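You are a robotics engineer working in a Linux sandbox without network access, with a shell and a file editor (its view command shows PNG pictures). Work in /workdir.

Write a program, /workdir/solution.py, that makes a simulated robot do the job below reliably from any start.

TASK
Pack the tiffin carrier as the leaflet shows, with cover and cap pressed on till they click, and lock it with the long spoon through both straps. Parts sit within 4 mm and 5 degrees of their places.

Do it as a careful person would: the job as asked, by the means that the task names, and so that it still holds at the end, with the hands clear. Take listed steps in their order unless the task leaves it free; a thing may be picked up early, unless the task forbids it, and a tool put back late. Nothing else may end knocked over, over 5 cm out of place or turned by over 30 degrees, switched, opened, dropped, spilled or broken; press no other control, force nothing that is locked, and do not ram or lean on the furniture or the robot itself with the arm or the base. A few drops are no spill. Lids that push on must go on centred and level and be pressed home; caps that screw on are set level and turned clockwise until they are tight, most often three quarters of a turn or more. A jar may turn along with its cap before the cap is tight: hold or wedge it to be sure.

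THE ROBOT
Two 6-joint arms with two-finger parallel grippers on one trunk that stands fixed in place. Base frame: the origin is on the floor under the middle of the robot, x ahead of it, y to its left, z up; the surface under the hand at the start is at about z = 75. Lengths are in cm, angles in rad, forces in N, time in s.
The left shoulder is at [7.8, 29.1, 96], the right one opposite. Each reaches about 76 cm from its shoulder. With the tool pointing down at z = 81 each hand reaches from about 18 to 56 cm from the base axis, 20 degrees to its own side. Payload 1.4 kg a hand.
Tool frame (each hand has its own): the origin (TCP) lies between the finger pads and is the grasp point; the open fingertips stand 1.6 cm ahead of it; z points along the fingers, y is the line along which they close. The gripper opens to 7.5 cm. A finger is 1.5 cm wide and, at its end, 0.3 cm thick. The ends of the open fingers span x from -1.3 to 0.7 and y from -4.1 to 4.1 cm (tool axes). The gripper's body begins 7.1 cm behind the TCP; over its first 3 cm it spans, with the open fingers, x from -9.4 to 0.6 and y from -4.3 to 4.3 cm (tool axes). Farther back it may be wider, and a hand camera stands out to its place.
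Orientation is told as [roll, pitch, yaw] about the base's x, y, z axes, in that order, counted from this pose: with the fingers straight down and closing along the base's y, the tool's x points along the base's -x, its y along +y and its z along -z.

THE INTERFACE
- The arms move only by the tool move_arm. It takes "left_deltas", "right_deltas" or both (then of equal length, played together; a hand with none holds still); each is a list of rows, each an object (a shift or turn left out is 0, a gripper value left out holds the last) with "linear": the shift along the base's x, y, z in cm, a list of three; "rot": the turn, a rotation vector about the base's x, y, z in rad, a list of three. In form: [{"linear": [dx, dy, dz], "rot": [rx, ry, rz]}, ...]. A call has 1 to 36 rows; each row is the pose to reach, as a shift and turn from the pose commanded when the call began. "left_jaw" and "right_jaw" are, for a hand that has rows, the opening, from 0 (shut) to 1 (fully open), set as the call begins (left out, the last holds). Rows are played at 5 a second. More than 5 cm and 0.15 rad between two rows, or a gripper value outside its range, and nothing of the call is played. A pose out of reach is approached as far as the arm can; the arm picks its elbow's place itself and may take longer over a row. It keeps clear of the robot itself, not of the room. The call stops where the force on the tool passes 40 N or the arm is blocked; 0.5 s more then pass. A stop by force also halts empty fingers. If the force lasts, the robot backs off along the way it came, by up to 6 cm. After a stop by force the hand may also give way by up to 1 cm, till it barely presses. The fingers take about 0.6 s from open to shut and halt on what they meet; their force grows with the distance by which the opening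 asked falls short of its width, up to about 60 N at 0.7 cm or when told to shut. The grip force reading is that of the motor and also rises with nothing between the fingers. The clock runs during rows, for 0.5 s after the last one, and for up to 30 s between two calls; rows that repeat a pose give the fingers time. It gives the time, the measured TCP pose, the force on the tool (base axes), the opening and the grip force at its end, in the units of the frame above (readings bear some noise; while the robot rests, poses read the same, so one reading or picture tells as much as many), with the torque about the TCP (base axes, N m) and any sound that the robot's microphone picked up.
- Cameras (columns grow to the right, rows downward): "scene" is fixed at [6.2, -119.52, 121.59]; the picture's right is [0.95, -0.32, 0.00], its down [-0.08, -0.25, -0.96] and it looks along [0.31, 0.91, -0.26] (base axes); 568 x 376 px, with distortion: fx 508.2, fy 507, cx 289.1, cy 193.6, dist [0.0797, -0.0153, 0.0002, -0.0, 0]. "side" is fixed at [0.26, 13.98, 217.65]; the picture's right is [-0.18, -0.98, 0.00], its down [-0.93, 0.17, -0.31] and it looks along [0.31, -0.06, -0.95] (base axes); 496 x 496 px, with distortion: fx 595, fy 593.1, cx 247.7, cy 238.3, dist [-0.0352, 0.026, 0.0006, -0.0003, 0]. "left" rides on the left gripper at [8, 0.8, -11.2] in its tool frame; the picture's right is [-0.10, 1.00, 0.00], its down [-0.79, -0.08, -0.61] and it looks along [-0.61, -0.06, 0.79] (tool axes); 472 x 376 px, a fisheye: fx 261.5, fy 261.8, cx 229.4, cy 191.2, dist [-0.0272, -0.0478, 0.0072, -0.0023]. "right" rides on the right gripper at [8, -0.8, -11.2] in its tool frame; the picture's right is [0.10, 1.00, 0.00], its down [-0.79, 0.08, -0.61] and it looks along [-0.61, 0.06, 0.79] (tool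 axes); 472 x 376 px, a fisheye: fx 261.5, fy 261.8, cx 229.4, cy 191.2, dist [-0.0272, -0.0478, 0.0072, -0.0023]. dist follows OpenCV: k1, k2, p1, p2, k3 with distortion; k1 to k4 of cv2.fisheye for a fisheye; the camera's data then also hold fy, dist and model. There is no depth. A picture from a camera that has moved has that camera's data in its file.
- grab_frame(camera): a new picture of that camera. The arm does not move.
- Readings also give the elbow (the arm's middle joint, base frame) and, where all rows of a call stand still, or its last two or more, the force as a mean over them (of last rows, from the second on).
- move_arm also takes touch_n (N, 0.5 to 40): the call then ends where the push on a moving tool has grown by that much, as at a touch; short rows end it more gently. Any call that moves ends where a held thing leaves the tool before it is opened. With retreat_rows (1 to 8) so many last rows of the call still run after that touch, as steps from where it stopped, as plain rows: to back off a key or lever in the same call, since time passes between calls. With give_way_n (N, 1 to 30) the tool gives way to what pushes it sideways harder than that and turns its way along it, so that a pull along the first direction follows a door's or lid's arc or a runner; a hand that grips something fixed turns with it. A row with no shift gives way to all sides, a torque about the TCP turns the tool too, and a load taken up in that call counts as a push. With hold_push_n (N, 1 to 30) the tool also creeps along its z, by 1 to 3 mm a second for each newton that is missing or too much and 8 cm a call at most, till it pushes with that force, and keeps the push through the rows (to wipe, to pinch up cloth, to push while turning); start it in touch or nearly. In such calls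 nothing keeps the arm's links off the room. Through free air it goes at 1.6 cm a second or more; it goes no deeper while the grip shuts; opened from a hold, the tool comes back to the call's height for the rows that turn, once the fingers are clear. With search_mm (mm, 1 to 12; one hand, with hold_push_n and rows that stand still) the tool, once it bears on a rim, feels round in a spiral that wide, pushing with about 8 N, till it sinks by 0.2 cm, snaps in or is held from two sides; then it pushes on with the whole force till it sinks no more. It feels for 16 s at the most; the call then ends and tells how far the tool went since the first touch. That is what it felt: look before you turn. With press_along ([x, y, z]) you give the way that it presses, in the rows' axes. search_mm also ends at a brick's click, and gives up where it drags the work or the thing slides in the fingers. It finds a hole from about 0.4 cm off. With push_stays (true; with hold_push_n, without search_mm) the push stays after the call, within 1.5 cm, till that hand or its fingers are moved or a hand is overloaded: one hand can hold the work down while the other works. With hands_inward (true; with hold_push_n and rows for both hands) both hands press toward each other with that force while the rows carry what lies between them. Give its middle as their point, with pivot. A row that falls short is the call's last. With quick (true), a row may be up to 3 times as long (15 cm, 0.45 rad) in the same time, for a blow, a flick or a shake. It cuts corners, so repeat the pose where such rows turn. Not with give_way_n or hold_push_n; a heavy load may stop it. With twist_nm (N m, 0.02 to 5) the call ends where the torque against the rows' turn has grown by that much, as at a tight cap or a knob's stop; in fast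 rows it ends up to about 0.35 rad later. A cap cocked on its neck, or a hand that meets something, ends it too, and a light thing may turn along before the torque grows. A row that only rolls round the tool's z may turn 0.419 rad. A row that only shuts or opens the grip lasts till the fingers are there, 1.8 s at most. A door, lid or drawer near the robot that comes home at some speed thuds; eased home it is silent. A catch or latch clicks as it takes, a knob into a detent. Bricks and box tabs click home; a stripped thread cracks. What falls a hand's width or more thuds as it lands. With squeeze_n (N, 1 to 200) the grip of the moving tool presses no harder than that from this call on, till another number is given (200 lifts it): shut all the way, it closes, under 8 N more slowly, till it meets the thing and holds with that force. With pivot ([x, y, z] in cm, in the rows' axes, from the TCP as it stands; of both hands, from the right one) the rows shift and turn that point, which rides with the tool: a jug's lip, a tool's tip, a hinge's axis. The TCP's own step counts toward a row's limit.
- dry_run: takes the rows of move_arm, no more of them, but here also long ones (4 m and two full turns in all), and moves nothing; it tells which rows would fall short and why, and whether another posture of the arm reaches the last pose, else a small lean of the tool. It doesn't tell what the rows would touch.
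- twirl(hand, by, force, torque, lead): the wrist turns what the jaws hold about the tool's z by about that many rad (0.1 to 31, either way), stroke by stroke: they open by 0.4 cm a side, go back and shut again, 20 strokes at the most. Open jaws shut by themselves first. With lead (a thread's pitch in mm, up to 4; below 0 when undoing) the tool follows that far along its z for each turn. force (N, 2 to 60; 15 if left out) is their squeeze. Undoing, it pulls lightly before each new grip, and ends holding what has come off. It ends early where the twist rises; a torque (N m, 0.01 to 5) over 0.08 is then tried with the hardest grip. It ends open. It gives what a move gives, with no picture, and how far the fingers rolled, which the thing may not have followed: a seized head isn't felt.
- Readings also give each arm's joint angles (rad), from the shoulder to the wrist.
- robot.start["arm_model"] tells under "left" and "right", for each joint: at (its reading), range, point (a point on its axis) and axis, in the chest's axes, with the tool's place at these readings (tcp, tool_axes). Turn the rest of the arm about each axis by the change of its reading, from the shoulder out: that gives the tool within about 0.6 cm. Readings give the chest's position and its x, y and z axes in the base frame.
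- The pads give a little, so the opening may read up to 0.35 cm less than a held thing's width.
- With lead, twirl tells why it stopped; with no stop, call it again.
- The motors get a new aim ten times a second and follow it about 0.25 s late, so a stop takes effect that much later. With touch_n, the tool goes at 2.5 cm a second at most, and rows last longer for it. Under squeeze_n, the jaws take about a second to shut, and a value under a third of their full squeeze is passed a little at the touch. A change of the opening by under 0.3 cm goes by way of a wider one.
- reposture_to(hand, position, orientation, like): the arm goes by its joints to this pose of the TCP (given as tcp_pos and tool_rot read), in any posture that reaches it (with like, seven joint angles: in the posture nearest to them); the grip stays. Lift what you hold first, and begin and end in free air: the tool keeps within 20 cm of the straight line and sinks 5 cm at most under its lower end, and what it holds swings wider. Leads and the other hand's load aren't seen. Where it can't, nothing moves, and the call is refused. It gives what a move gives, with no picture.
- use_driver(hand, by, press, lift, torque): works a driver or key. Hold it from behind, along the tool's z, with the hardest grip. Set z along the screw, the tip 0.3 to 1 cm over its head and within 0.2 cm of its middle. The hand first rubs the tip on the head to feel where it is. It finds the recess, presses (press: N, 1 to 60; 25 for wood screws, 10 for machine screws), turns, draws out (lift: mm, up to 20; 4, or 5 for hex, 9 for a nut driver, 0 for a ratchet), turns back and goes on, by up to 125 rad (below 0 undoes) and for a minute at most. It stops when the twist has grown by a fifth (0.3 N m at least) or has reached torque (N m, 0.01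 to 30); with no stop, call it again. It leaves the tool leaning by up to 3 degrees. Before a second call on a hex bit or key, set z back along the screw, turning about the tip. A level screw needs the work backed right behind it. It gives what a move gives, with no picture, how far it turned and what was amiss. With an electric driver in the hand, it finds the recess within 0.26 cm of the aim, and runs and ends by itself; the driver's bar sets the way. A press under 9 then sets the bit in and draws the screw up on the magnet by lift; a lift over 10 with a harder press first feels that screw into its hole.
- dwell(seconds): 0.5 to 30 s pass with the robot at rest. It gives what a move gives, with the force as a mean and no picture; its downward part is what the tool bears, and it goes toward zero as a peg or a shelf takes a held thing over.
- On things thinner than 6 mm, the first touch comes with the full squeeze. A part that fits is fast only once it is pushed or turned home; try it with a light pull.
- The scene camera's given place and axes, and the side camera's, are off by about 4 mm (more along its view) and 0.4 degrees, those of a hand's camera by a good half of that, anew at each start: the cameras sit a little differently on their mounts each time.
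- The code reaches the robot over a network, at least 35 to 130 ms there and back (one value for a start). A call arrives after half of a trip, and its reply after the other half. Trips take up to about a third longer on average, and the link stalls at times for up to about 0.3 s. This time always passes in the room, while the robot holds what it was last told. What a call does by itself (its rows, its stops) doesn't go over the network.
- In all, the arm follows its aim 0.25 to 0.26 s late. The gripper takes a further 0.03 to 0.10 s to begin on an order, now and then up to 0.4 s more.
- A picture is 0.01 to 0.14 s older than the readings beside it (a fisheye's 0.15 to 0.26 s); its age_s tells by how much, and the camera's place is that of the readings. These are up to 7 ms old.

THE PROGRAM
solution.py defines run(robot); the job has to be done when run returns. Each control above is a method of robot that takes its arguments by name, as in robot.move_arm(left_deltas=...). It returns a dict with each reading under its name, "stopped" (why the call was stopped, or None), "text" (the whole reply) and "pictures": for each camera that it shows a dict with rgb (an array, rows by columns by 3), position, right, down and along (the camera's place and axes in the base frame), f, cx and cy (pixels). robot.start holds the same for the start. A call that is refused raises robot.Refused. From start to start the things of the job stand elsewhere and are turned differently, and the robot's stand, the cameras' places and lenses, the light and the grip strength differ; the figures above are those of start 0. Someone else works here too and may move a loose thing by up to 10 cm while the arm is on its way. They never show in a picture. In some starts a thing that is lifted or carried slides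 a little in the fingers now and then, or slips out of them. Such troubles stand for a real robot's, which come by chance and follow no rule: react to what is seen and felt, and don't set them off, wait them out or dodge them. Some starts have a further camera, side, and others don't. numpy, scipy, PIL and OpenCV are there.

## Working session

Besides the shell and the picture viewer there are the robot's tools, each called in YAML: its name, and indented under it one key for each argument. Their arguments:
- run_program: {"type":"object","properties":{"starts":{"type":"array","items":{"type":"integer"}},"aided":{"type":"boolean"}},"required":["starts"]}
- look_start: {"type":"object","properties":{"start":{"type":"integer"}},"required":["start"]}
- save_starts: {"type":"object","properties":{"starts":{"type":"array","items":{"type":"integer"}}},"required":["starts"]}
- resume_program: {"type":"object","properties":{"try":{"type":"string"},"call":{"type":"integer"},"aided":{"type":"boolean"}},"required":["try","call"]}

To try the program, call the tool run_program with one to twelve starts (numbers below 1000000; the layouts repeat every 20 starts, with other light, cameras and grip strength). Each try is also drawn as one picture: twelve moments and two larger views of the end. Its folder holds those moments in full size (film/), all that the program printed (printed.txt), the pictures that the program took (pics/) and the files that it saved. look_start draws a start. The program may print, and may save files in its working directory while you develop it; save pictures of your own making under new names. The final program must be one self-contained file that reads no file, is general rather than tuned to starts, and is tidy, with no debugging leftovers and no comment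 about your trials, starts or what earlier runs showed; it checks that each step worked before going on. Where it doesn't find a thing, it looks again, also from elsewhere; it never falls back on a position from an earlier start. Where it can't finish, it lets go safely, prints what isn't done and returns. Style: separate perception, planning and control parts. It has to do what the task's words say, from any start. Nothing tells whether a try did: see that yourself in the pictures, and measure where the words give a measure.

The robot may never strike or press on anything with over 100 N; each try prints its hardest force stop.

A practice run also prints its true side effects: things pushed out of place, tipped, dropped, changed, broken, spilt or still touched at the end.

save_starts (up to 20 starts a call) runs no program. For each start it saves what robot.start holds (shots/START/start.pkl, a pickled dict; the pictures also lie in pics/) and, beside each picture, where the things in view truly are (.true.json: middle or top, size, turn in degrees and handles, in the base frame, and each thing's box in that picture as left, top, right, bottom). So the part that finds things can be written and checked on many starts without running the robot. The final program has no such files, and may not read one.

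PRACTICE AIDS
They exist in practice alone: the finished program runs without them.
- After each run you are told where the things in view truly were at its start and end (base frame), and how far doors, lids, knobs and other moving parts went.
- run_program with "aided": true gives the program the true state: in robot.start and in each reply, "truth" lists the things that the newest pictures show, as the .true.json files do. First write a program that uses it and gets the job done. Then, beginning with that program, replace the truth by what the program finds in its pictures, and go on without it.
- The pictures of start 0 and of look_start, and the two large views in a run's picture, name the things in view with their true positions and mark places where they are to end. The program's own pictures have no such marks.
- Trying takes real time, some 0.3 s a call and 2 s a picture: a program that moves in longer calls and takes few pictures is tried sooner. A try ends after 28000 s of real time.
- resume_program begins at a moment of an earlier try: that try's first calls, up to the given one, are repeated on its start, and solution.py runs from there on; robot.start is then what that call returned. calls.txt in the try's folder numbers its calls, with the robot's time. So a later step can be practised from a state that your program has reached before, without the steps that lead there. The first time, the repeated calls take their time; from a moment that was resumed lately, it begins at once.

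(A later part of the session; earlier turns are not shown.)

```bash
cd /workdir; cat src/n_fitting.py src/o_handling.py src/p_job.py
```

```text
# ======================================================================================
# Control 4: bringing a held part to its seat, by sight.
# ======================================================================================

class Fitting:
    STRIDE, SHORT, DEEP, TRIES = 3.5, 0.5, 0.9, 6
    FORCES = (7, 13, 20, 27)

    def __init__(self, watch, transfer):
        self.watch, self.rig, self.world = watch, watch.rig, watch.world
        self.name, self.hand, self.base = transfer.name, transfer.hand, SEATS[transfer.name][0]
        self.seat = inverse(self.world.pose(self.base)) @ transfer.goal
        self.way, self.length = unit(run_up(self.name)), float(np.linalg.norm(run_up(self.name)))
        self.eyes, self.allowance = [self.hand], np.zeros(3)

    def aim(self, distance):
        """The tool's pose that has the part this far before its seat."""
        return self.world.pose(self.base) @ self.seat @ pose(self.way * distance + self.allowance) @ inverse(self.world.local[self.name])

    def stroke(self, start, end):
        return np.array([self.aim(distance) for distance in np.linspace(start, end, 18)])

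    def misses(self, points):
        """How far some points of the part are from their places."""
        return apply(inverse(self.world.pose(self.base) @ self.seat) @ self.world.pose(self.name), points) - points

    def ahead(self, points=np.zeros((1, 3))):
        return float((self.misses(points) @ self.way).max())

    def on_the_way(self):
        miss = self.misses(np.zeros(3))
        return np.linalg.norm(miss - self.ahead() * self.way) < 1.5 and -1 < self.ahead() < self.length

    def look(self):
        seen = self.watch.glance(self.eyes, *dict.fromkeys((self.name, 'frame', self.base)))
        if HIDDEN < seen[self.name] <= GOOD:
            raise Trouble('the %s is not seen in the hand' % self.name)
        return max(seen['frame'], seen[self.base]) > GOOD

    def move(self, distance, speed=0.6):
        touching = distance < gates_of(self.name)[0][0]
        stopped = self.rig.line(self.hand, self.aim(distance), speed, free=not touching)
        if stopped:
            raise Trouble(stopped)
        if touching:
            self.world.shake('frame', 0.04)
            self.world.shake(self.name, 0.04)
        self.look()

    def advance(self, distance):
        for step in np.linspace(self.ahead(), distance, int(abs(self.ahead() - distance) / self.STRIDE) + 2)[1:]:
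            self.move(step)
            if self.ahead() > step + 1.0:
                raise Trouble('the %s is held up' % self.name)

    def pass_gate(self, gate, points):
        """Lines up before a narrow place and goes in; backs off and lines up again if the part is held up."""
        if self.ahead(points) < gate - 0.35:
            return
        if self.name == 'spoon':
            tolerances = (0.3, 0.1, 0.05, 0.06, 0.02, 0.02)
        else:
            tolerances = (0.06, 0.06, 0.3, 0.025, 0.025, 0.5) if self.name in ROUND else (0.05, 0.15, 0.3, 0.03, 0.02, 0.03)
        for _ in range(self.TRIES):
            self.advance(gate + self.SHORT)
            for _ in range(3):
                focus = self.world.local[self.name] @ pose(points.mean(0))
                onward = -(self.world.pose(self.name)[:3, :3] @ self.way)
                if not self.rig.trim(self.hand, self.aim(gate + self.SHORT), focus, tolerances, onward):
                    break
                self.look()
            self.move(max(gate - self.DEEP, -0.3), 0.35)
            if self.ahead(points) < gate - 0.35:
                self.allowance = np.zeros(3)
                return
            miss = self.misses(points).mean(0)
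            self.allowance = np.clip(self.allowance - (0.7 * miss + 0.04 * np.sign(miss)) * (1 - np.abs(self.way)), -0.3, 0.3)
        raise Trouble('the %s does not go in' % self.name)

    def press(self):
        """Presses ever harder till the part clicks, then eases off."""
        arm, centre = self.rig.arms[self.hand], self.world.local[self.name][:3, 3]
        for force in self.FORCES:
            if arm.clicked or self.rig.press(self.hand, force, centre):
                break
        if not arm.astray:
            self.rig.press(self.hand, 1.0, centre)
        if not arm.clicked:
            raise Trouble('the %s did not click' % self.name)

    def bring_in(self):
        rig, arm = self.rig, self.rig.arms[self.hand]
        if not self.on_the_way():
            rig.travel(self.hand, self.aim(self.length), None, (self.hand, self.stroke(self.length, 0)))
            self.world.shake(self.name, 0.08)
            self.world.shake('frame', 0.04)
        if self.name == 'spoon':
            self.post_lookout()
        if not self.look():
            self.watch.lost.add('frame')
            raise Trouble('the carrier is not where it was')
        arm.clicked = False
        for gate, points in gates_of(self.name):
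            self.pass_gate(gate, points)
        if self.ahead() > 1.0:
            self.advance(0.6)
        if self.name == 'spoon':
            for _ in range(self.TRIES):
                if abs(self.ahead()) > 0.12:
                    self.move(0, 0.35)
            return
        arm.bear(0.0)
        self.move(-0.3, 0.35)
        if self.ahead() > 0.35:
            raise Trouble('the %s does not go home' % self.name)
        if self.name in PRESSED:
            self.press()

    def withdraw(self):
        if self.on_the_way():
            self.rig.go(self.hand, self.world.pose(self.hand) @ self.world.local[self.name] @ pose(self.way * (self.length - self.ahead()))
                        @ inverse(self.world.local[self.name]), 0.6, free=False)

    def post_lookout(self):
        """Has the other hand's camera watch the slots from the side."""
        world, planner, other = self.world, self.rig.planner, other_hand(self.hand)
        seat = world.pose(self.base) @ self.seat
        swept = np.vstack([planner.arm_points(self.hand) - seat[:3, 0] * gone for gone in np.linspace(0, self.ahead(), 4)])
        for _ in range(3):
            for tool in planner.viewpoints(other, seat[:3, 3], 21, 2, (), seat[:3, 0], swept):
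                route = self.rig.plan(other, tool, 0.0, (self.hand, self.stroke(self.ahead(), -1.5)))
                if route is not None:
                    self.rig.drive(other, route)
                    self.eyes = [other, self.hand]
                    return


# ======================================================================================
# Control 5: taking things up and putting them down.
# ======================================================================================

class Handling:
    def __init__(self, watch):
        self.watch, self.rig, self.world, self.planner = watch, watch.rig, watch.world, watch.planner
        self.fitting, self.clicked, self.put_down = None, set(), set()

    def confirm(self, hand, name):
        self.world.shake(name, 0.08)
        if self.watch.glance([hand], name)[name] <= GOOD:
            self.watch.lost.add(name)
            raise Trouble('the %s is not where it was' % name)
        if self.world.parent[name] is None:
            self.world.settle(name)

    def holds(self, hand, name):
        width = width_of(name, inverse(self.world.pose(name)) @ self.world.pose(hand))
        return max(0.4 * width, width - 1.0) < self.rig.arms[hand].opening < width + 0.6

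    def is_home(self, name):
        """Whether a part was last seen at its seat, and clicked if it has to."""
        if self.world.parent[name] != SEATS[name][0] or name in self.watch.lost or (name in PRESSED and name not in self.clicked):
            return False
        shift, turned = seat_error(name, self.world.local[name])
        return name in PRESSED or (shift < 0.36 and turned < 0.075)

    def pick(self, transfer):
        rig, world, name, hand, grip = self.rig, self.world, transfer.name, transfer.hand, transfer.grip

        def above(height):
            return shifted(world.pose(name) @ grip, Z * height)
        self.watch.park(other_hand(hand))
        clear = apply(world.pose(name), cloud_of(name))[:, 2].max() - apply(above(0), (0.7, 0, 1.6))[2] + 0.8
        top, odd = max(self.planner.lift(name), clear + 1), transfer.goal is None
        rig.travel(hand, above(top), width_of(name, grip) + transfer.spare, (hand, np.array([above(top), above(top / 2), above(0)])))
        self.confirm(hand, name)
        for height in np.linspace(top, clear, int((top - clear) / 5.5) + 2)[1:]:
            rig.go(hand, above(height))
            self.confirm(hand, name)
        rig.trim(hand, above(clear), np.eye(4), (0.15, 0.1, 0.3, 0.03, 0.03, 0.02), -Z)
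        rig.go(hand, above(0.9), 0.8, free=not odd)
        rig.go(hand, above(-0.45 if odd or name == 'spoon' else 0), 0.5, free=not odd and name != 'spoon')
        rig.grip(hand, 0)
        if not self.holds(hand, name):
            self.watch.lost.add(name)
            raise Trouble('the fingers missed the %s' % name)
        rise = (1.2 if name == 'frame' else 2.5) if world.parent[name] is None else odd * top
        world.attach(name, hand)
        world.shake(name, 0.5 if odd else 0.15)
        rig.arms[hand].bear(MASSES[name], apply(world.local[name], Z))
        if rise:
            rig.go(hand, shifted(world.pose(hand), Z * rise), 0.8, free=not odd)
        if self.watch.glance([hand], name)[name] <= GOOD:
            raise Trouble('the %s is not seen in the hand' % name)

    def release(self, hand, name, parent):
        rig, world = self.rig, self.world
        world.attach(name, parent)
        rig.arms[hand].bear(0.0)
        rig.grip(hand, max(rig.arms[hand].opening, WIDTHS[name] - 0.3) + RELEASE_SPARE)
        world.shake(name, 0.1)

    def set_down(self, transfer):
        rig, world, name, hand = self.rig, self.world, transfer.name, transfer.hand

        def above(height):
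            return shifted(transfer.goal, Z * height) @ inverse(world.local[name])
        rig.travel(hand, above(1.5))
        self.watch.glance([hand], name)
        if free_room(name, transfer.goal[None], self.planner.obstacles())[0] < 0.5:
            raise Trouble('the spot for the %s is no longer free' % name)
        ground = -self.planner.footroom(hand, above(0)) if name == 'spoon' else 0.0
        rig.go(hand, above(ground + 0.3), 0.5)
        rig.arms[hand].bear(0.0)
        rig.go(hand, above(ground - 0.3), 0.4, free=False)
        self.release(hand, name, None)
        self.put_down.add(name)
        aslant = tilt_of(transfer.goal) > 0.01
        if aslant or name == 'spoon':
            world.lower(name, 0.3)
        if aslant:
            self.watch.lost.add(name)
            rig.go(hand, world.pose(hand) @ pose(-2.5 * Z), 0.6)
        rig.go(hand, shifted(world.pose(hand), Z * Planner.HOVER))
        if not aslant:
            self.confirm(hand, name)

    def leave_here(self, name):
        """Lowers a held thing straight down till it touches something, and lets go of it."""
        rig, world, hand = self.rig, self.world, self.world.parent[name]
        rig.line(hand, shifted(world.pose(hand), -Z * self.planner.footroom(hand, world.pose(hand))), 0.5, free=False, touch_n=5)
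        self.release(hand, name, None)

    def seat(self, transfer):
        self.fitting = Fitting(self.watch, transfer)
        self.fitting.bring_in()
        self.leave_seated()

    def leave_seated(self):
        """Lets go of a part at its seat, draws the hand away and looks how the part sits."""
        fitting, self.fitting = self.fitting, None
        name, hand = fitting.name, fitting.hand
        if self.rig.arms[hand].clicked:
            self.clicked.add(name)
        self.release(hand, name, fitting.base)
        seen = self.watch.glance(fitting.eyes, name, 'frame')[name]
        self.rig.go(hand, shifted(self.world.pose(hand), Z * self.planner.lift(name)), 1.0)
        if max(seen, self.watch.glance(fitting.eyes, name, 'frame')[name]) <= GOOD:
            self.watch.lost.add(name)

    def recover(self):
        """After a trouble: finds out what the hands still hold, and gets them up into free air."""
        rig, world = self.rig, self.world
        for hand in HANDS:
            rig.steady(hand)
            for name in world.children(hand):
                rig.grip(hand, 0)
                if not self.holds(hand, name):
                    rig.arms[hand].bear(0.0)
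                    world.lower(name, 3.0)
                    self.watch.lost.add(name)
        fitting = self.fitting
        if fitting and world.parent[fitting.name] == fitting.hand:
            if fitting.name in PRESSED and rig.arms[fitting.hand].clicked:
                self.leave_seated()
            else:
                fitting.withdraw()
        self.fitting = None
        for hand in HANDS:
            if not world.children(hand):
                rig.grip(hand, max(rig.arms[hand].opening, 1.5))
                rise = self.planner.headroom(hand)
                if rise > 0:
                    rig.go(hand, shifted(world.pose(hand), Z * rise), 1.0)


# ======================================================================================
# The job.
# ======================================================================================

class Job:
    MOST_TROUBLES, MOST_ROUNDS = 12, 36

    def __init__(self, robot):
        self.rig = Rig(robot)
        self.world, self.planner, self.watch = self.rig.world, self.rig.planner, Watch(self.rig)
        self.hands = Handling(self.watch)
        self.todo, self.transfer = list(ORDER), None

    def run(self):
        try:
            self.watch.discover()
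            self.persist(self.place_frame)
            while self.todo:
                self.persist(self.pack, self.todo[0])
                del self.todo[0]
            self.persist(self.inspect)
        except Exception as trouble:
            print('Stopped:', trouble)
            self.let_go()
        print('Not done: ' + ', '.join(self.todo) if self.todo else 'The carrier is packed and locked.')

    def persist(self, step, *arguments):
        """Repeats a step till it reports that its aim is met, clearing up after each trouble."""
        troubled, troubles, self.planner.barred = False, 0, []
        for _ in range(self.MOST_ROUNDS):
            try:
                if troubled:
                    self.hands.recover()
                    troubled = False
                self.watch.catch_up()
                if step(*arguments):
                    return
            except Trouble as trouble:
                troubled, troubles = True, troubles + 1
                if troubles > self.MOST_TROUBLES:
                    raise
                print('Taking it up again:', trouble)
                if self.transfer:
                    self.planner.failed.append(self.transfer)
                    self.transfer = None
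        raise Trouble('too many attempts')

    def carry_out(self, transfer):
        self.transfer = transfer
        if transfer is None:
            raise Trouble('no way to go on was found')
        if self.world.parent[transfer.name] not in HANDS:
            self.hands.pick(transfer)
            if transfer.final or transfer.goal is None:
                return
        if transfer.final:
            self.hands.seat(transfer)
        else:
            self.hands.set_down(transfer)
        self.transfer = None

    def place_frame(self):
        """Gets the frame to a place where all parts can be brought to it."""
        if self.transfer is None and 'frame' in self.hands.put_down and self.planner.stands_level('frame'):
            return True
        transfer = self.planner.toward_station()
        if transfer is None and self.world.parent['frame'] is None:
            return True
        self.carry_out(transfer)
        return False

    def pack(self, name):
        if self.hands.is_home(name):
            return True
        transfer = self.planner.toward_seat(name)
        if transfer is None:
            self.planner.barred = []
            self.watch.lost.update({name} - set(self.world.held()))
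        self.carry_out(transfer)
        return False

    def inspect(self):
        """A last look at the finished carrier, with the hands clear of it."""
        if not self.pack('spoon'):
            return False
        for view in self.watch.views_of(self.world.pose('lid')[:3, 3], 24, 1):
            self.watch.observe(view, ['frame', 'lid', 'spoon'])
        for hand in HANDS:
            self.watch.park(hand)
        self.todo = [name for name in ORDER if not self.hands.is_home(name)]
        return 'spoon' not in self.todo

    def let_go(self):
        """Puts down whatever is held and takes both hands away."""
        for attempt in range(5):
            try:
                self.hands.recover()
                for name in self.world.held():
                    transfer = self.planner.to_spot(name) if attempt < 3 else None
                    if transfer is None:
                        self.hands.leave_here(name)
                        self.hands.recover()
                    else:
                        self.carry_out(transfer)
                for hand in HANDS:
                    self.watch.park(hand)
                return
            except Trouble as trouble:
                print('While letting go:', trouble)


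def run(robot):
    Job(robot).run()
```

```bash
cd /workdir; sed -n 128,245p src/i_plan.py
```

```text
        """How much spare the arm has, in rad at its joints; its own body and the poses that it could not pass count alike."""
        arm = self.world.kinematics[hand]
        room = np.minimum(arm.room(self.joints(hand, tools) - self.world.joint_error(hand)), 0.07 * arm.body_gap(tools))
        for barred in (tool for holder, tool in self.barred if holder == hand):
            room = np.minimum(room, 0.07 * (np.linalg.norm((tools - barred) * (6, 6, 6, 1), axis=(-2, -1)) - 1.5))
        return room

    def strain(self, hand, tools):
        return tightness(self.room(hand, tools), 0.06, 0.35)

    def obstacles(self, but=()):
        world = self.world
        clouds = [apply(world.pose(name), cloud_of(name)) for name in world.local
                  if name not in BOARDS and name not in but and world.parent[name] not in HANDS]
        return np.vstack(clouds + [self.fixtures])

    def floor_gap(self, points):
        return (points[..., 2] - TABLE - BOARD * (self.world.over_boards(points) > -0.25)).min(-1)

    def footroom(self, hand, tool):
        """How far a hand could sink from a pose till it, or what it holds, meets the table or a board."""
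        world = self.world
        points = [vertices([bulk_of(name)], (tool @ world.local[name])[None]) for name in world.children(hand)]
        return float(self.floor_gap(np.hstack(points + [vertices(hand_solids(world.postures[hand].opening), tool[None])]))[0])

    def trespass(self, points):
        """Beyond the boards stand other things, which are not mapped."""
        beyond = self.world.beyond_boards(points) - 1 - 0.4 * np.maximum(points[..., 2] - TABLE - 10, 0)
        return 0.15 * np.square(np.maximum(beyond, 0)).max(-1)

    def crowding(self, tools, opening, points):
        solids = hand_solids(opening)
        body = vertices(solids[4:], tools)
        return (tightness(gaps(solids, tools, points), 0.2, 1.8) + tightness(self.floor_gap(body), 0.8, 3) + self.trespass(body)
                + tightness(self.floor_gap(vertices(solids[:4], tools)), 0.08, 0.15))

    def grips(self, name):
        """The grips to choose from, with their costs by hand; a held thing has only the one."""
        holder = self.world.parent[name]
        if holder in HANDS:
            return inverse(self.world.local[name])[None], np.array([[0 if hand == holder else np.inf] for hand in HANDS])
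        grips, costs = grips_of(name)
        return grips, costs + self.distrust(name, grips)

    def lift(self, name):
        """How far straight up the fingers have to go from a thing to be clear."""
        return self.HOVER if self.world.parent[name] is None or name == 'spoon' else max(self.HOVER, run_up(name)[2])

    def headroom(self, hand):
        """How far an empty hand should rise to be above the things around it."""
        tool, points = self.world.pose(hand), self.obstacles()
        near = points[np.linalg.norm(points[:, :2] - tool[:2, 3], axis=1) < 7]
        rises = np.arange(0, near[:, 2].max(initial=TABLE + 3) + 3.5 - tool[2, 3], 0.5)
        return max((rise for rise in rises if self.room(hand, shifted(tool, Z * rise)) > 0.02), default=0.0)

    def stands_level(self, name):
        return self.world.parent[name] is None and tilt_of(self.world.pose(name)) < 0.03

    def effort(self, name, places, way, spare, points=None):
        """The cost, by hand, place and grip, of holding a thing anywhere on a straight way from these places."""
        tools = places[:, None] @ self.grips(name)[0]
        ways = np.reshape(way, (-1, 1, 3)) + 0 * tools[..., :3, 3]
        _, first, back = np.unique(np.round(tools.reshape(-1, 16), 2) + 0.0, axis=0, return_index=True, return_inverse=True)
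        shape, tools, ways = tools.shape[:2], tools.reshape(-1, 4, 4)[first], ways.reshape(-1, 3)[first]

        def at(share, chosen=slice(None)):
            moved = tools[chosen].copy()
            moved[:, :3, 3] += share * ways[chosen]
            return moved
        costs = np.array([np.maximum(self.strain(hand, at(0)), self.strain(hand, at(1))) for hand in HANDS])
        useful = np.isfinite(costs).any(0)
        if points is not None and useful.any():
            shares = np.linspace(0, 1, int(np.linalg.norm(ways[0]) / 2.5) + 2)
            costs[:, useful] += np.max([self.crowding(at(share, useful), WIDTHS[name] + spare, points) for share in shares], 0)
        return costs[:, back.ravel()].reshape((2,) + shape)

    def picking(self, name, points):
        """The cost, by hand and grip, of taking a thing up from where it is."""
        costs = self.grips(name)[1]
        if self.world.parent[name] in HANDS:
            return costs
        return costs + self.effort(name, self.world.pose(name)[None], Z * self.lift(name), GRIP_SPARE, points)[:, 0]

    def seating(self, name, points):
        seats = self.world.pose(SEATS[name][0]) @ seat_poses(name)
        return seats, self.effort(name, seats, seats[:, :3, :3] @ run_up(name), RELEASE_SPARE, points)

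    def _best(self, name, costs, goals, final=False):
        hand, goal, grip = np.unravel_index(np.argmin(costs), costs.shape)
        cost = float(costs[hand, goal, grip])
        return Transfer(name, HANDS[hand], self.grips(name)[0][grip], goals[goal], cost, final) if np.isfinite(cost) else None

    def to_seat(self, name):
        """The best way to take a part straight to its seat, or None."""
        points = self.obstacles(but=[name])
        seats, costs = self.seating(name, points)
        return self._best(name, costs + self.picking(name, points)[:, None], seats, final=True)

    def to_any(self, name, goals, extra):
        """The best way to put a thing down at one of some goals, each with a cost of its own, or None."""
        if not len(goals):
            return None
        points = self.obstacles(but=[name])
        costs = self.picking(name, points)[:, None] + extra[:, None]
        rough = (costs + self.effort(name, goals, Z * self.HOVER, RELEASE_SPARE)).min((0, 2))
        chosen = np.argsort(rough)[:16]
        return self._best(name, costs[:, chosen] + self.effort(name, goals[chosen], Z * self.HOVER, RELEASE_SPARE, points), goals[chosen])

    def to_spot(self, name, onward=None, shunned=None):
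        """The best way to put a thing down on a free spot from which it is easy to go on; onward is that cost by hand and grip."""
        goals = self.spots(name, 3.0, np.arange(0, 2 * np.pi, np.pi / 2 if name in ROUND else np.pi / 6))
        others = self.obstacles(but=[name])
        if shunned is not None:
            others = np.vstack([others, ring(PLATE_RADIUS + 2, 0, 16) + shunned, shunned])
        crowded = tightness(free_room(name, goals, others), 1.5, 5.0)
        goals, crowded = goals[np.isfinite(crowded)], crowded[np.isfinite(crowded)]
        tools = goals[:, None] @ grips_of(name)[0]
        again = np.array([self.strain(hand, tools) for hand in HANDS]) + grips_of(name)[1] + (0 if onward is None else onward[:, None])
```

```bash
cd /workdir; cat src/c_models.py; cat tmp/harness.py tmp/devsol.sh tmp/ed.py
```

```text
class Patch:
    """Points of one colour: log red/green, log green/blue and log light against white, each with its spread."""

    def __init__(self, points, shade, normals=Z):
        self.points, self.normals = points, np.broadcast_to(normals, points.shape)
        self.mean, self.spread = np.array(shade, np.float32)

    def facing(self, eye):
        return (unit(eye - self.points) * self.normals).sum(1) > 0.45

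    def likeness(self, tones):
        return 1 / (1 + np.square((tones - self.mean) / self.spread).sum(-1) ** 2)


class Shape:
    """Outlines to fit, solids that hide, patches to recognise it by, and a flat sketch to search with."""

    def __init__(self, outlines, solids, patches=(), sketch=()):
        self.outlines, self.solids, self.patches, self.sketch = outlines, solids, patches, sketch

    def hides(self, points, eye, margin=-0.02):
        hidden = np.zeros(len(points), bool)
        for solid in self.solids:
            hidden |= solid.hides(points, eye, margin)
        return hidden

    def edges(self, eye):
        edges = Edges.join([outline(eye) for outline in self.outlines])
        return edges[~self.hides(edges.points, eye)]


# Each part's origin is the middle of its underside, with x through its ears or straps.
TINS, BOARDS = ('dal', 'rice', 'bread'), ('board1', 'board2')
TABLE, BOARD, BOARD_HALF = 75.0, 0.8, np.array([16, 11.5])
TIN_RADIUS, TIN_HEIGHT, TIN_EARS = 4.77, 4.0, (2.83, 3.41)
LID_RADIUS, LID_EARS, LID_BAR = 4.8, (0.15, 0.7), 3.5
PLATE_RADIUS, PLATE, STRAP_FACES, STRAP_HALF, STRAP_TOP, SLOT = 5.0, 0.3, (5.49, 5.76), 0.86, 15.22, (13.42, 14.04)
COVER_RADIUS, COVER_HEIGHT, KNOB_RADIUS, KNOB_TOP = 4.45, 0.41, 0.87, 1.39
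CAP_RADIUS, CAP_HEIGHT, POT_RADIUS, POT_HEIGHT, RING_TOP = 2.1, 0.95, 1.8, 2.55, 0.95
SPOON_REST, SPOON_TIP, BOWL, BOWL_RADII = 2.18, -8.95, np.array([6.8, 0, -0.2]), np.array([2.19, 1.51, 0.35])
SPOON_LYING = pose(Z * 0.37, turn(Y * -0.028))

SHADES = {'dal': [(0.22, 0.85, -0.15), (0.14, 0.45, 0.6)], 'cream': [(0.01, 0.05, 0.03), (0.1, 0.11, 0.5)],
          'orange': [(0.52, 0.6, 0.05), (0.18, 0.32, 0.6)], 'knob': [(-0.38, 0.25, -0.45), (0.28, 0.22, 0.6)],
          'pickle': [(0.5, 0.22, -0.65), (0.36, 0.28, 0.9)], 'steel': [(0.01, 0.02, -0.15), (0.14, 0.16, 0.9)],
          'blue': [(-0.26, -0.36, -0.2), (0.18, 0.18, 0.7)], 'wood': [(0.17, 0.28, -0.1), (0.1, 0.12, 0.6)],
          'green': [(-0.17, 0.3, -0.85), (0.2, 0.28, 0.65)], 'yellow': [(0.12, 0.52, -0.33), (0.16, 0.36, 0.6)],
          'red': [(0.5, 0.22, -0.62), (0.33, 0.3, 0.65)], 'dim orange': [(0.52, 0.6, -0.4), (0.22, 0.38, 1.0)],
          'mirror': [(0.04, 0.08, -0.35), (0.2, 0.25, 1.1)]}


def dots(inner, outer, z):
    return np.vstack([ring(radius, z, 7 + 2 * i) for i, radius in enumerate(np.linspace(inner, outer, 3))])


def round_sketch(radius, z, count=24):
    return ring(radius, z, count), ring(1, 0, count)


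def ears(low, high):
    outlines, solids = [], []
    for s in (1, -1):
        def box(x0, x1, y0, y1):
            return corners((s * x0, s * x1), (y0, y1), (low, high))
        style = dict(weight=0.7, group=EARS)
        outlines += [facets(Block(box(4.5, 6.17, -1.3, 1.3)).edges(), 0.22, keep=lambda p: np.abs(p[:, 0]) > 4.9, **style),
                     facets(hole_edges(box(5.35, 5.89, -1, 1), Z), 0.22, crease=1.0, hole=True, **style)]
        solids += [Block(box(*span)) for span in ((4.6, 5.35, -1.3, 1.3), (5.88, 6.17, -1.3, 1.3),
                                                  (4.7, 6.17, 1, 1.3), (4.7, 6.17, -1.3, -1))]
    return outlines, solids


def tin_shape(colour, shade, filling):
    outlines, solids = ears(*TIN_EARS)
    outlines += [hoop(4.66, TIN_HEIGHT - 0.13, 0.14, 64, colour=DARK),
                 circle(TIN_RADIUS, 0.22, 56, 'near', colour=colour, weight=0.6, group=REST),
                 flanks(TIN_RADIUS, 0.5, 2.6, 5, colour=colour, weight=0.6, group=REST)]
    solids += [Wall(TIN_RADIUS - 0.12, 0.2, TIN_HEIGHT - 0.28), Disc(TIN_RADIUS - 0.15, 0.2)]
    return Shape(outlines, solids, filling + [wall_patch(TIN_RADIUS, (0.9, 1.9), shade)], round_sketch(4.66, TIN_HEIGHT - 0.13))


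def lid_shape():
    outlines, solids = ears(*LID_EARS)
    rim = circle(LID_RADIUS, 0.45, 80, colour=BLUE)(Z)
    rim = rim[np.abs(rim.points[:, 1]) > 1.5]
    outlines += [lambda eye: rim, wire(spaced((0, -1.3, LID_BAR), (0, 1.3, LID_BAR), 0.3), Y, 0.39, group=EARS)]
    outlines += [wire(spaced((0, y, 1.5), (0, y, 2.4), 0.3), Z, 0.39, weight=0.4, group=REST) for y in (2.0, -2.0)]
    solids += [Disc(LID_RADIUS - 0.05, 0.45), Disc(3.2, 0.85),
               Block(corners((-0.27, 0.27), (-2.2, 2.2), (LID_BAR - 0.27, LID_BAR + 0.27)))]
    return Shape(outlines, solids, [Patch(dots(2.6, 4.1, 0.9), SHADES['blue'])], round_sketch(LID_RADIUS, 0.45))


def frame_shape():
    top = circle(PLATE_RADIUS, PLATE, 72)(Z)
    top = top[np.abs(top.points[:, 1]) > 1.0]
    outlines = [lambda eye: top, circle(PLATE_RADIUS, 0, 72, 'near', weight=0.5)]
    solids = [Disc(PLATE_RADIUS - 0.05, PLATE)]
    for s in (1, -1):
        xs, ys = s * np.array(STRAP_FACES), (-STRAP_HALF, STRAP_HALF)
        tip = corners(xs, (-0.39, 0.39), (STRAP_TOP,))
        whole = Block(np.vstack([corners(xs, ys, (0, 14.45)), tip]))
        outlines += [facets(whole.edges(), 0.55, keep=lambda p: (p[:, 2] > 0.4) & (p[:, 2] < 13), group=REST),
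                     facets(whole.edges(), 0.22, keep=lambda p: p[:, 2] >= 13, group=EARS),
                     facets(hole_edges(corners(xs, (-0.52, 0.52), SLOT), X), 0.22, crease=0.7, hole=True, group=EARS)]
        solids += [Block(corners(xs, ys, (0, SLOT[0]))), Block(np.vstack([corners(xs, ys, (SLOT[1], 14.45)), tip]))]
        solids += [Block(corners(xs, (t * 0.52, t * STRAP_HALF), (13, 14.3))) for t in (1, -1)]
    return Shape(outlines, solids, [Patch(dots(1, 4, PLATE), SHADES['steel'])], round_sketch(PLATE_RADIUS, PLATE))


def can(radius, low, high, count, **style):
    return [end(radius, high, 1, count, **style), end(radius, low, -1, count, **style), flanks(radius, low + 0.25, high - 0.25, 3, **style)]


def wall_patch(radius, heights, shade):
    return Patch(np.vstack([ring(radius, z, 28) for z in heights]), SHADES[shade], np.tile(ring(1, 0, 28), (len(heights), 1)))


def cover_shape():
    outlines = can(KNOB_RADIUS, COVER_HEIGHT, KNOB_TOP, 24, colour=GREEN) + [circle(COVER_RADIUS, COVER_HEIGHT, 64, group=REST)]
    solids = [Disc(COVER_RADIUS - 0.05, COVER_HEIGHT - 0.02), Wall(KNOB_RADIUS - 0.05, 0, KNOB_TOP), Disc(KNOB_RADIUS - 0.05, KNOB_TOP - 0.02)]
    patches = [Patch(dots(0.1, 0.5, KNOB_TOP), SHADES['knob']), Patch(dots(2.2, 3.7, COVER_HEIGHT), SHADES['cream'])]
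    return Shape(outlines, solids, patches, round_sketch(COVER_RADIUS, COVER_HEIGHT))


def cap_shape():
    outlines = [end(2.05, CAP_HEIGHT, 1, 48, 0.4, colour=ORANGE), end(2.09, 0, -1, 48, colour=ORANGE), flanks(2.09, 0.25, 0.75, 3, colour=ORANGE),
                circle(1.8, 0.01, 44, weight=0.7, group=EARS)]
    solids = [Wall(2.0, 0, CAP_HEIGHT), Disc(2.0, CAP_HEIGHT - 0.02)]
    patches = [Patch(dots(0.4, 1.6, CAP_HEIGHT), SHADES['orange']), Patch(dots(0.4, 1.5, 0), SHADES['dim orange'], -Z),
               wall_patch(CAP_RADIUS, (0.5,), 'dim orange')]
    return Shape(outlines, solids, patches, round_sketch(CAP_RADIUS, 0.6))


def pot_shape():
    outlines = can(POT_RADIUS, 0, POT_HEIGHT - 0.07, 36, weight=0.5, group=REST) + [from_above(circle(1.65, POT_HEIGHT, 44, colour=RED))]
    solids = [Wall(POT_RADIUS - 0.05, 0, POT_HEIGHT - 0.1), Disc(1.6, 2.0), Disc(POT_RADIUS - 0.05, 0.02)]
    patches = [Patch(dots(0.3, 1.1, POT_HEIGHT), SHADES['pickle']), Patch(dots(0.3, 1.4, 0), SHADES['mirror'], -Z),
               wall_patch(POT_RADIUS, (0.7, 1.8), 'mirror')]
    return Shape(outlines, solids, patches, round_sketch(1.65, POT_HEIGHT))


def spoon_shape():
    def border(z, weight):
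        parts = []
        for s in (1, -1):
            tip, shoulder, neck = np.array([(SPOON_TIP, s * 0.16, z), (-8.1, s * 0.375, z), (4.4, s * 0.375, z)])
            parts += [Edges(spaced(shoulder, neck, 0.45), X, s * Y, weight=weight),
                      Edges(spaced(tip, shoulder, 0.2), unit(shoulder - tip), s * Y, weight=weight, group=EARS),
                      Edges(tip[None] * (1, 0.3, 1), Y, -X, weight=weight, group=EARS)]
        return Edges.join(parts)
    upper, lower = border(0.125, 1.0), border(-0.125, 0.3)
    outlines = [lambda eye: upper, lambda eye: lower[(unit(eye - lower.points) * lower.outward).sum(1) > 0.55],
                ellipsoid(BOWL + Z * 0.2, BOWL_RADII, 36, group=REST)]
    stem = Block(corners((-8.6, 4.8), (-0.3, 0.3), (-0.1, 0.1)))
    bowl = Block(np.vstack([ring(0.93, 0.57, 12), Z * 1.4, -Z * 0.9]) * BOWL_RADII + BOWL)
    patch = Patch(np.vstack([spaced((-8, 0, 0.15), (4, 0, 0.15), 1.0), ring(0.7, 0.35, 10) + BOWL]), SHADES['steel'])
    sides = np.vstack([spaced((-8.4, y, 0), (4.4, y, 0), 1.4) for y in (0.4, -0.4)])
    sketch = (np.vstack([sides, ring(1, 0, 14) * BOWL_RADII + BOWL]),
              np.vstack([np.tile(Y, (len(sides), 1)), unit(ring(1, 0, 14) / BOWL_RADII)]))
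    return Shape(outlines, [stem, bowl], [patch], sketch)


def board_shape():
    (a, b), top = BOARD_HALF, BOARD
    slab = Block(corners((-a, a), (-b, b), (0, top)))
    patch = Patch(corners(np.linspace(1 - a, a - 1, 6), np.linspace(1 - b, b - 1, 5), (top,)), SHADES['wood'])
    long = np.vstack([spaced((-a, y, top), (a, y, top), 3.5) for y in (b, -b)])
    short = np.vstack([spaced((x, -b, top), (x, b, top), 3.5) for x in (a, -a)])
    sketch = np.vstack([long, short]), np.vstack([np.tile(Y, (len(long), 1)), np.tile(X, (len(short), 1))])
    return Shape([facets(slab.edges(), 1.0, crease=0, colour=WOOD)], [slab], [patch], sketch)


SHAPES = {'frame': frame_shape(), 'lid': lid_shape(), 'cover': cover_shape(), 'cap': cap_shape(), 'pot': pot_shape(),
          'dal': tin_shape(GREEN, 'green', [Patch(dots(1, 3, 2.1), SHADES['dal'])]),
          'rice': tin_shape(YELLOW, 'yellow', [Patch(dots(1, 3.3, 2.1), SHADES['cream'])]),
          'bread': tin_shape(RED, 'red', [Patch(dots(0.4, 1.4, 0.4), SHADES['steel'])]),
          'spoon': spoon_shape(), 'board1': board_shape(), 'board2': board_shape()}
RADII = {'frame': PLATE_RADIUS, 'lid': LID_RADIUS, 'cover': COVER_RADIUS, 'cap': CAP_RADIUS, 'pot': POT_RADIUS,
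         'spoon': BOWL_RADII[1], **{tin: TIN_RADIUS for tin in TINS}}
HEIGHTS = {'cap': CAP_HEIGHT, 'pot': POT_HEIGHT}
ROUND, ROLLING, EARED, PRESSED = ('cover', 'cap', 'pot'), ('cap', 'pot'), TINS + ('lid',), ('cover', 'cap')
ORDER = ('dal', 'cover', 'rice', 'bread', 'pot', 'cap', 'lid', 'spoon')
SEATS = {'cover': ('dal', (0, 0, 2.3)), 'pot': ('bread', (0, 0, 0.4)), 'cap': ('pot', (0, 0, 1.9)), 'spoon': ('frame', (1.47, 0, sum(SLOT) / 2)),
         **{name: ('frame', (0, 0, 0.4 + level * TIN_HEIGHT)) for level, name in enumerate(EARED)}}


def seat_height(name):
    """How high over the frame's underside a part belongs."""
    return 0.0 if name == 'frame' else seat_height(SEATS[name][0]) + SEATS[name][1][2]


def overturn(name):
    """The change of pose that stands a cap or pot on its head in the same place."""
    return pose(Z * HEIGHTS[name], turn(X * np.pi))


def hand_solids(opening):
    """The gripper in its own axes: both fingers first, then the rail, the motor, the camera's rod and the camera."""
    return gripper_at(round(opening * 10) / 10)


@functools.lru_cache(None)
def gripper_at(opening):
    solids = []
    for s in (1, -1):
        def level(x, thickness, z):
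            return corners((x, 0.7), (s * opening / 2, s * (opening / 2 + thickness)), (z,))
        solids += [Block(np.vstack([level(-0.5, 0.3, 1.6), level(-2.9, 0.9, -1.0)])),
                   Block(np.vstack([level(-2.9, 0.9, -1.0), level(-5.2, 1.8, -3.3), level(-9.4, 2.7, -5.4), level(-9.4, 2.7, -6.4)]))]
    return solids + [Block(corners((-9.5, 0.7), (-4.3, 4.3), (-8.9, -5.6))), Block(corners((-9, -1.6), (-2.9, 2.9), (-11, -8.9))),
                     Block(corners((-7.3, -1.5), (-2.9, 2.9), (-26, -11))), Block(corners((-1.6, 6.5), (-1.2, 1.2), (-12.2, -10.8))),
                     Block(corners((6.2, 9.8), (-2.2, 2.2), (-12.9, -9.5)))]
from dev import *
import dev, traceback
BUDGET=700
class Budget(BaseException): pass
class Spy:
    def __init__(s,robot,base=0):
        s.r=robot; s.n=s.base=base; s.start=robot.start; s.Refused=robot.Refused; s.truth={}; s.log=open('calls.log','a'); s.pics=0; s.things=None
    def __getattr__(s,k):
        f=getattr(s.r,k)
        def g(**kw):
            s.n+=1
            if s.n>s.base+BUDGET: raise Budget()
            r=f(**kw)
            if k=='dry_run':
                if 'short' in r['text']: print(s.n,'dry',list(kw),re.sub(r'(, \d+)+','',r['text'])[:130],file=s.log,flush=True)
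                return r
            if r.get('truth'):
                tr=r['truth']; s.things=tr['things'] if isinstance(tr,dict) else tr; s.truth=true_poses(s.things)
            if k=='grab_frame': s.pics+=1
            else:
                h='left' if 'left_deltas' in kw or kw.get('hand')=='left' else 'right'
                snd=[l for l in r['text'].split('\n') if l.strip() and not re.match(r'(time_s|(left|right)_[a-z_ ]*|chest [a-z]*|truth|\w+ joints allow.*of):',l)]+([r['stopped']] if r.get('stopped') else [])
                print(s.n,k[:4],h[0],len(kw.get(h+'_deltas',[])),{a:b for a,b in kw.items() if 'deltas' not in a and b is not None} or '',r[h+'_tcp_pos'],r[h+'_force'],r[h+'_opening'],np.array(r[h+'_joint angles'])[[0,1,3,4,5,6]] if snd else '',snd or '',file=s.log,flush=True)
            s.last=r
            return r
        return g
    def __reduce__(s): return (dict,())
SPY=None; JOB=None
def log(*a): print(*a,file=SPY.log if SPY else sys.stdout,flush=True)
_fit=World.fit; _obs=Watch.observe
def observe(self,view,names):
    fits={}; tried={}
    def rec(w,v,n):
        f=_fit(w,v,n)
        if f is not None and (n not in fits or agreement(f)>agreement(fits[n])+.08): fits[n]=f; tried[n]=tried.get(n,-1)+1
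        return f
    World.fit=rec
    try: q=_obs(self,view,names)
    finally: World.fit=_fit
    W=self.world; s=''
    for n,f in fits.items(): s+=' %s%s %.2f/%d/%.0f'%(n,'*'*tried[n],f.share(),f.count,f.surprise)
    log(SPY.n,'look',view.hand[0],s)
    os.makedirs('dbg',exist_ok=True)
    pickle.dump((view.hand,view.picture.data,{n:(f.relative,f.scan.edges.points,f.hits) for n,f in fits.items()},{n:W.pose(n) for n in list(W.local)+list(HANDS)},W.camera(view.hand),getattr(SPY,'things',None),view.postures),open('dbg/%03d.pkl'%SPY.n,'wb'))
    return q
Watch.observe=observe
_pi=Picture.__init__
def pinit(self,camera,data): _pi(self,camera,data); self.data=data
Picture.__init__=pinit
def after(cls,meth,fn):
    old=getattr(cls,meth)
    def new(self,*a,**k):
        r=old(self,*a,**k); fn(self,r,*a); return r
    setattr(cls,meth,new)
def before(cls,meth,fn):
    old=getattr(cls,meth)
    def new(self,*a,**k):
        fn(self,*a); return old(self,*a,**k)
    setattr(cls,meth,new)
def state(F,r=None):
    rel,sp=F.world.between(F.base,F.name); k=[1,1,1,100,100,100]
    log('      ',F.name,twist_between(F.seat,rel)*k,'sd',np.sqrt(np.diag(sp))*k,('tip',F.misses(SPOON_TIP*X)) if F.name=='spoon' else '')
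after(Fitting,'look',state)
before(Handling,'pick',lambda J,t:log('== pick',t.name,t.hand,'%.1f'%t.cost,'final' if t.final else ('odd',t.spare,width_of(t.name,t.grip),(J.world.pose(t.name)@t.grip)[:3,2]) if t.goal is None else t.goal[:3,3]))
after(Handling,'pick',lambda J,r,t:(log('   held',twist_between(inverse(t.grip),J.world.local[t.name])),checkpoint(JOB,t=t)))
after(Handling,'seat',lambda J,r,t:log('== seated',t.name,J.world.local[t.name][:3,3],'%.3f'%tilt_of(J.world.local[t.name]),SPY.truth.get(t.name,[np.eye(4)])[0][:3,3]-SPY.truth.get('frame',[np.eye(4)])[0][:3,3]))
after(Handling,'seat',lambda J,r,t:checkpoint(JOB))
before(Handling,'set_down',lambda J,t:log('== down',t.name,t.goal[:3,3],'tilt %.2f cost %.1f'%(tilt_of(t.goal),t.cost)))
after(Handling,'set_down',lambda J,r,t:checkpoint(JOB))
after(Watch,'discover',lambda J,r:checkpoint(JOB))
before(Handling,'recover',lambda J:checkpoint(JOB))
after(Finder,'find',lambda F,r,n,*a:log('== find',n,r,(F.world.pose(n)[:3,3],F.world.pose(n)[:3,2]) if r else '') if len(F.world.local)==11 or not r else None)
_ti=Trouble.__init__
def tinit(self,*a): _ti(self,*a); log('!! TROUBLE',*a)
Trouble.__init__=tinit
def checkpoint(job,**extra):
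    os.makedirs('ck',exist_ok=True); pickle.dump((job,extra),open('ck/%03d.pkl'%SPY.n,'wb')); log('[ck %d]'%SPY.n)
def begin(robot,resume=None):
    global SPY,JOB
    if resume is None:
        SPY=Spy(robot); JOB=Job(SPY); return JOB,{}
    run,n=resume; SPY=Spy(robot,n)
    job,extra=pickle.load(open('/workdir/runs/%s/ck/%03d.pkl'%(run,n),'rb')); job.rig.robot=SPY
    for a in job.rig.arms.values(): a.robot=SPY
    if not hasattr(job,'hands'):
        job.hands=Handling(job.watch); job.transfer=None; job.planner.__init__(job.world); job.todo=[n for n in ORDER if job.world.parent[n] in (None,)+HANDS]; job.hands.clicked={n for n in PRESSED if n not in job.todo}
    JOB=job; job.planner.__dict__.setdefault('failed',[]); job.watch.__dict__.setdefault('surveys',0)
    return job,extra
def go_on(job):
    job.watch.discover=lambda:None
    if any(a.astray for a in job.rig.arms.values()) or job.watch.lost: job.transfer=None; job.hands.recover()
    if len(job.todo)<len(ORDER) or job.world.parent['dal']: job.place_frame=lambda:True
    job.run()
_gs=lambda self:{k:v for k,v in self.__dict__.items() if k not in ('discover','place_frame')}
Job.__getstate__=_gs; Watch.__getstate__=_gs
def spy(): return SPY
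_lg=Job.let_go
def let_go(self): traceback.print_exc(file=SPY.log); _lg(self)
Job.let_go=let_go
_run=Job.run
def run_(self):
    try: _run(self)
    except Budget: print('BUDGET spent',self.todo)
Job.run=run_
#!/bin/bash
# devsol.sh  [RUN CALL]
if [ -z "$1" ]; then
cat > /workdir/solution.py <<F
import sys; sys.path.insert(0,'/workdir/tmp')
from harness import *
def run(robot):
    job,_=begin(robot); job.run()
F
else
cat > /workdir/solution.py <<F
import sys; sys.path.insert(0,'/workdir/tmp')
from harness import *
def run(robot):
    job,_=begin(robot,('$1',$2)); go_on(job)
F
fi
def sub(f,a,b,n=1):
    f='/workdir/'+f if '/' in f else [p for p in __import__('glob').glob('/workdir/src/*.py') if p.split('/')[-1].startswith(f)][0]
    s=open(f).read(); assert a in s,(f,a); assert n==0 or s.count(a)==1,(f,a,s.count(a)); open(f,'w').write(s.replace(a,b))
```

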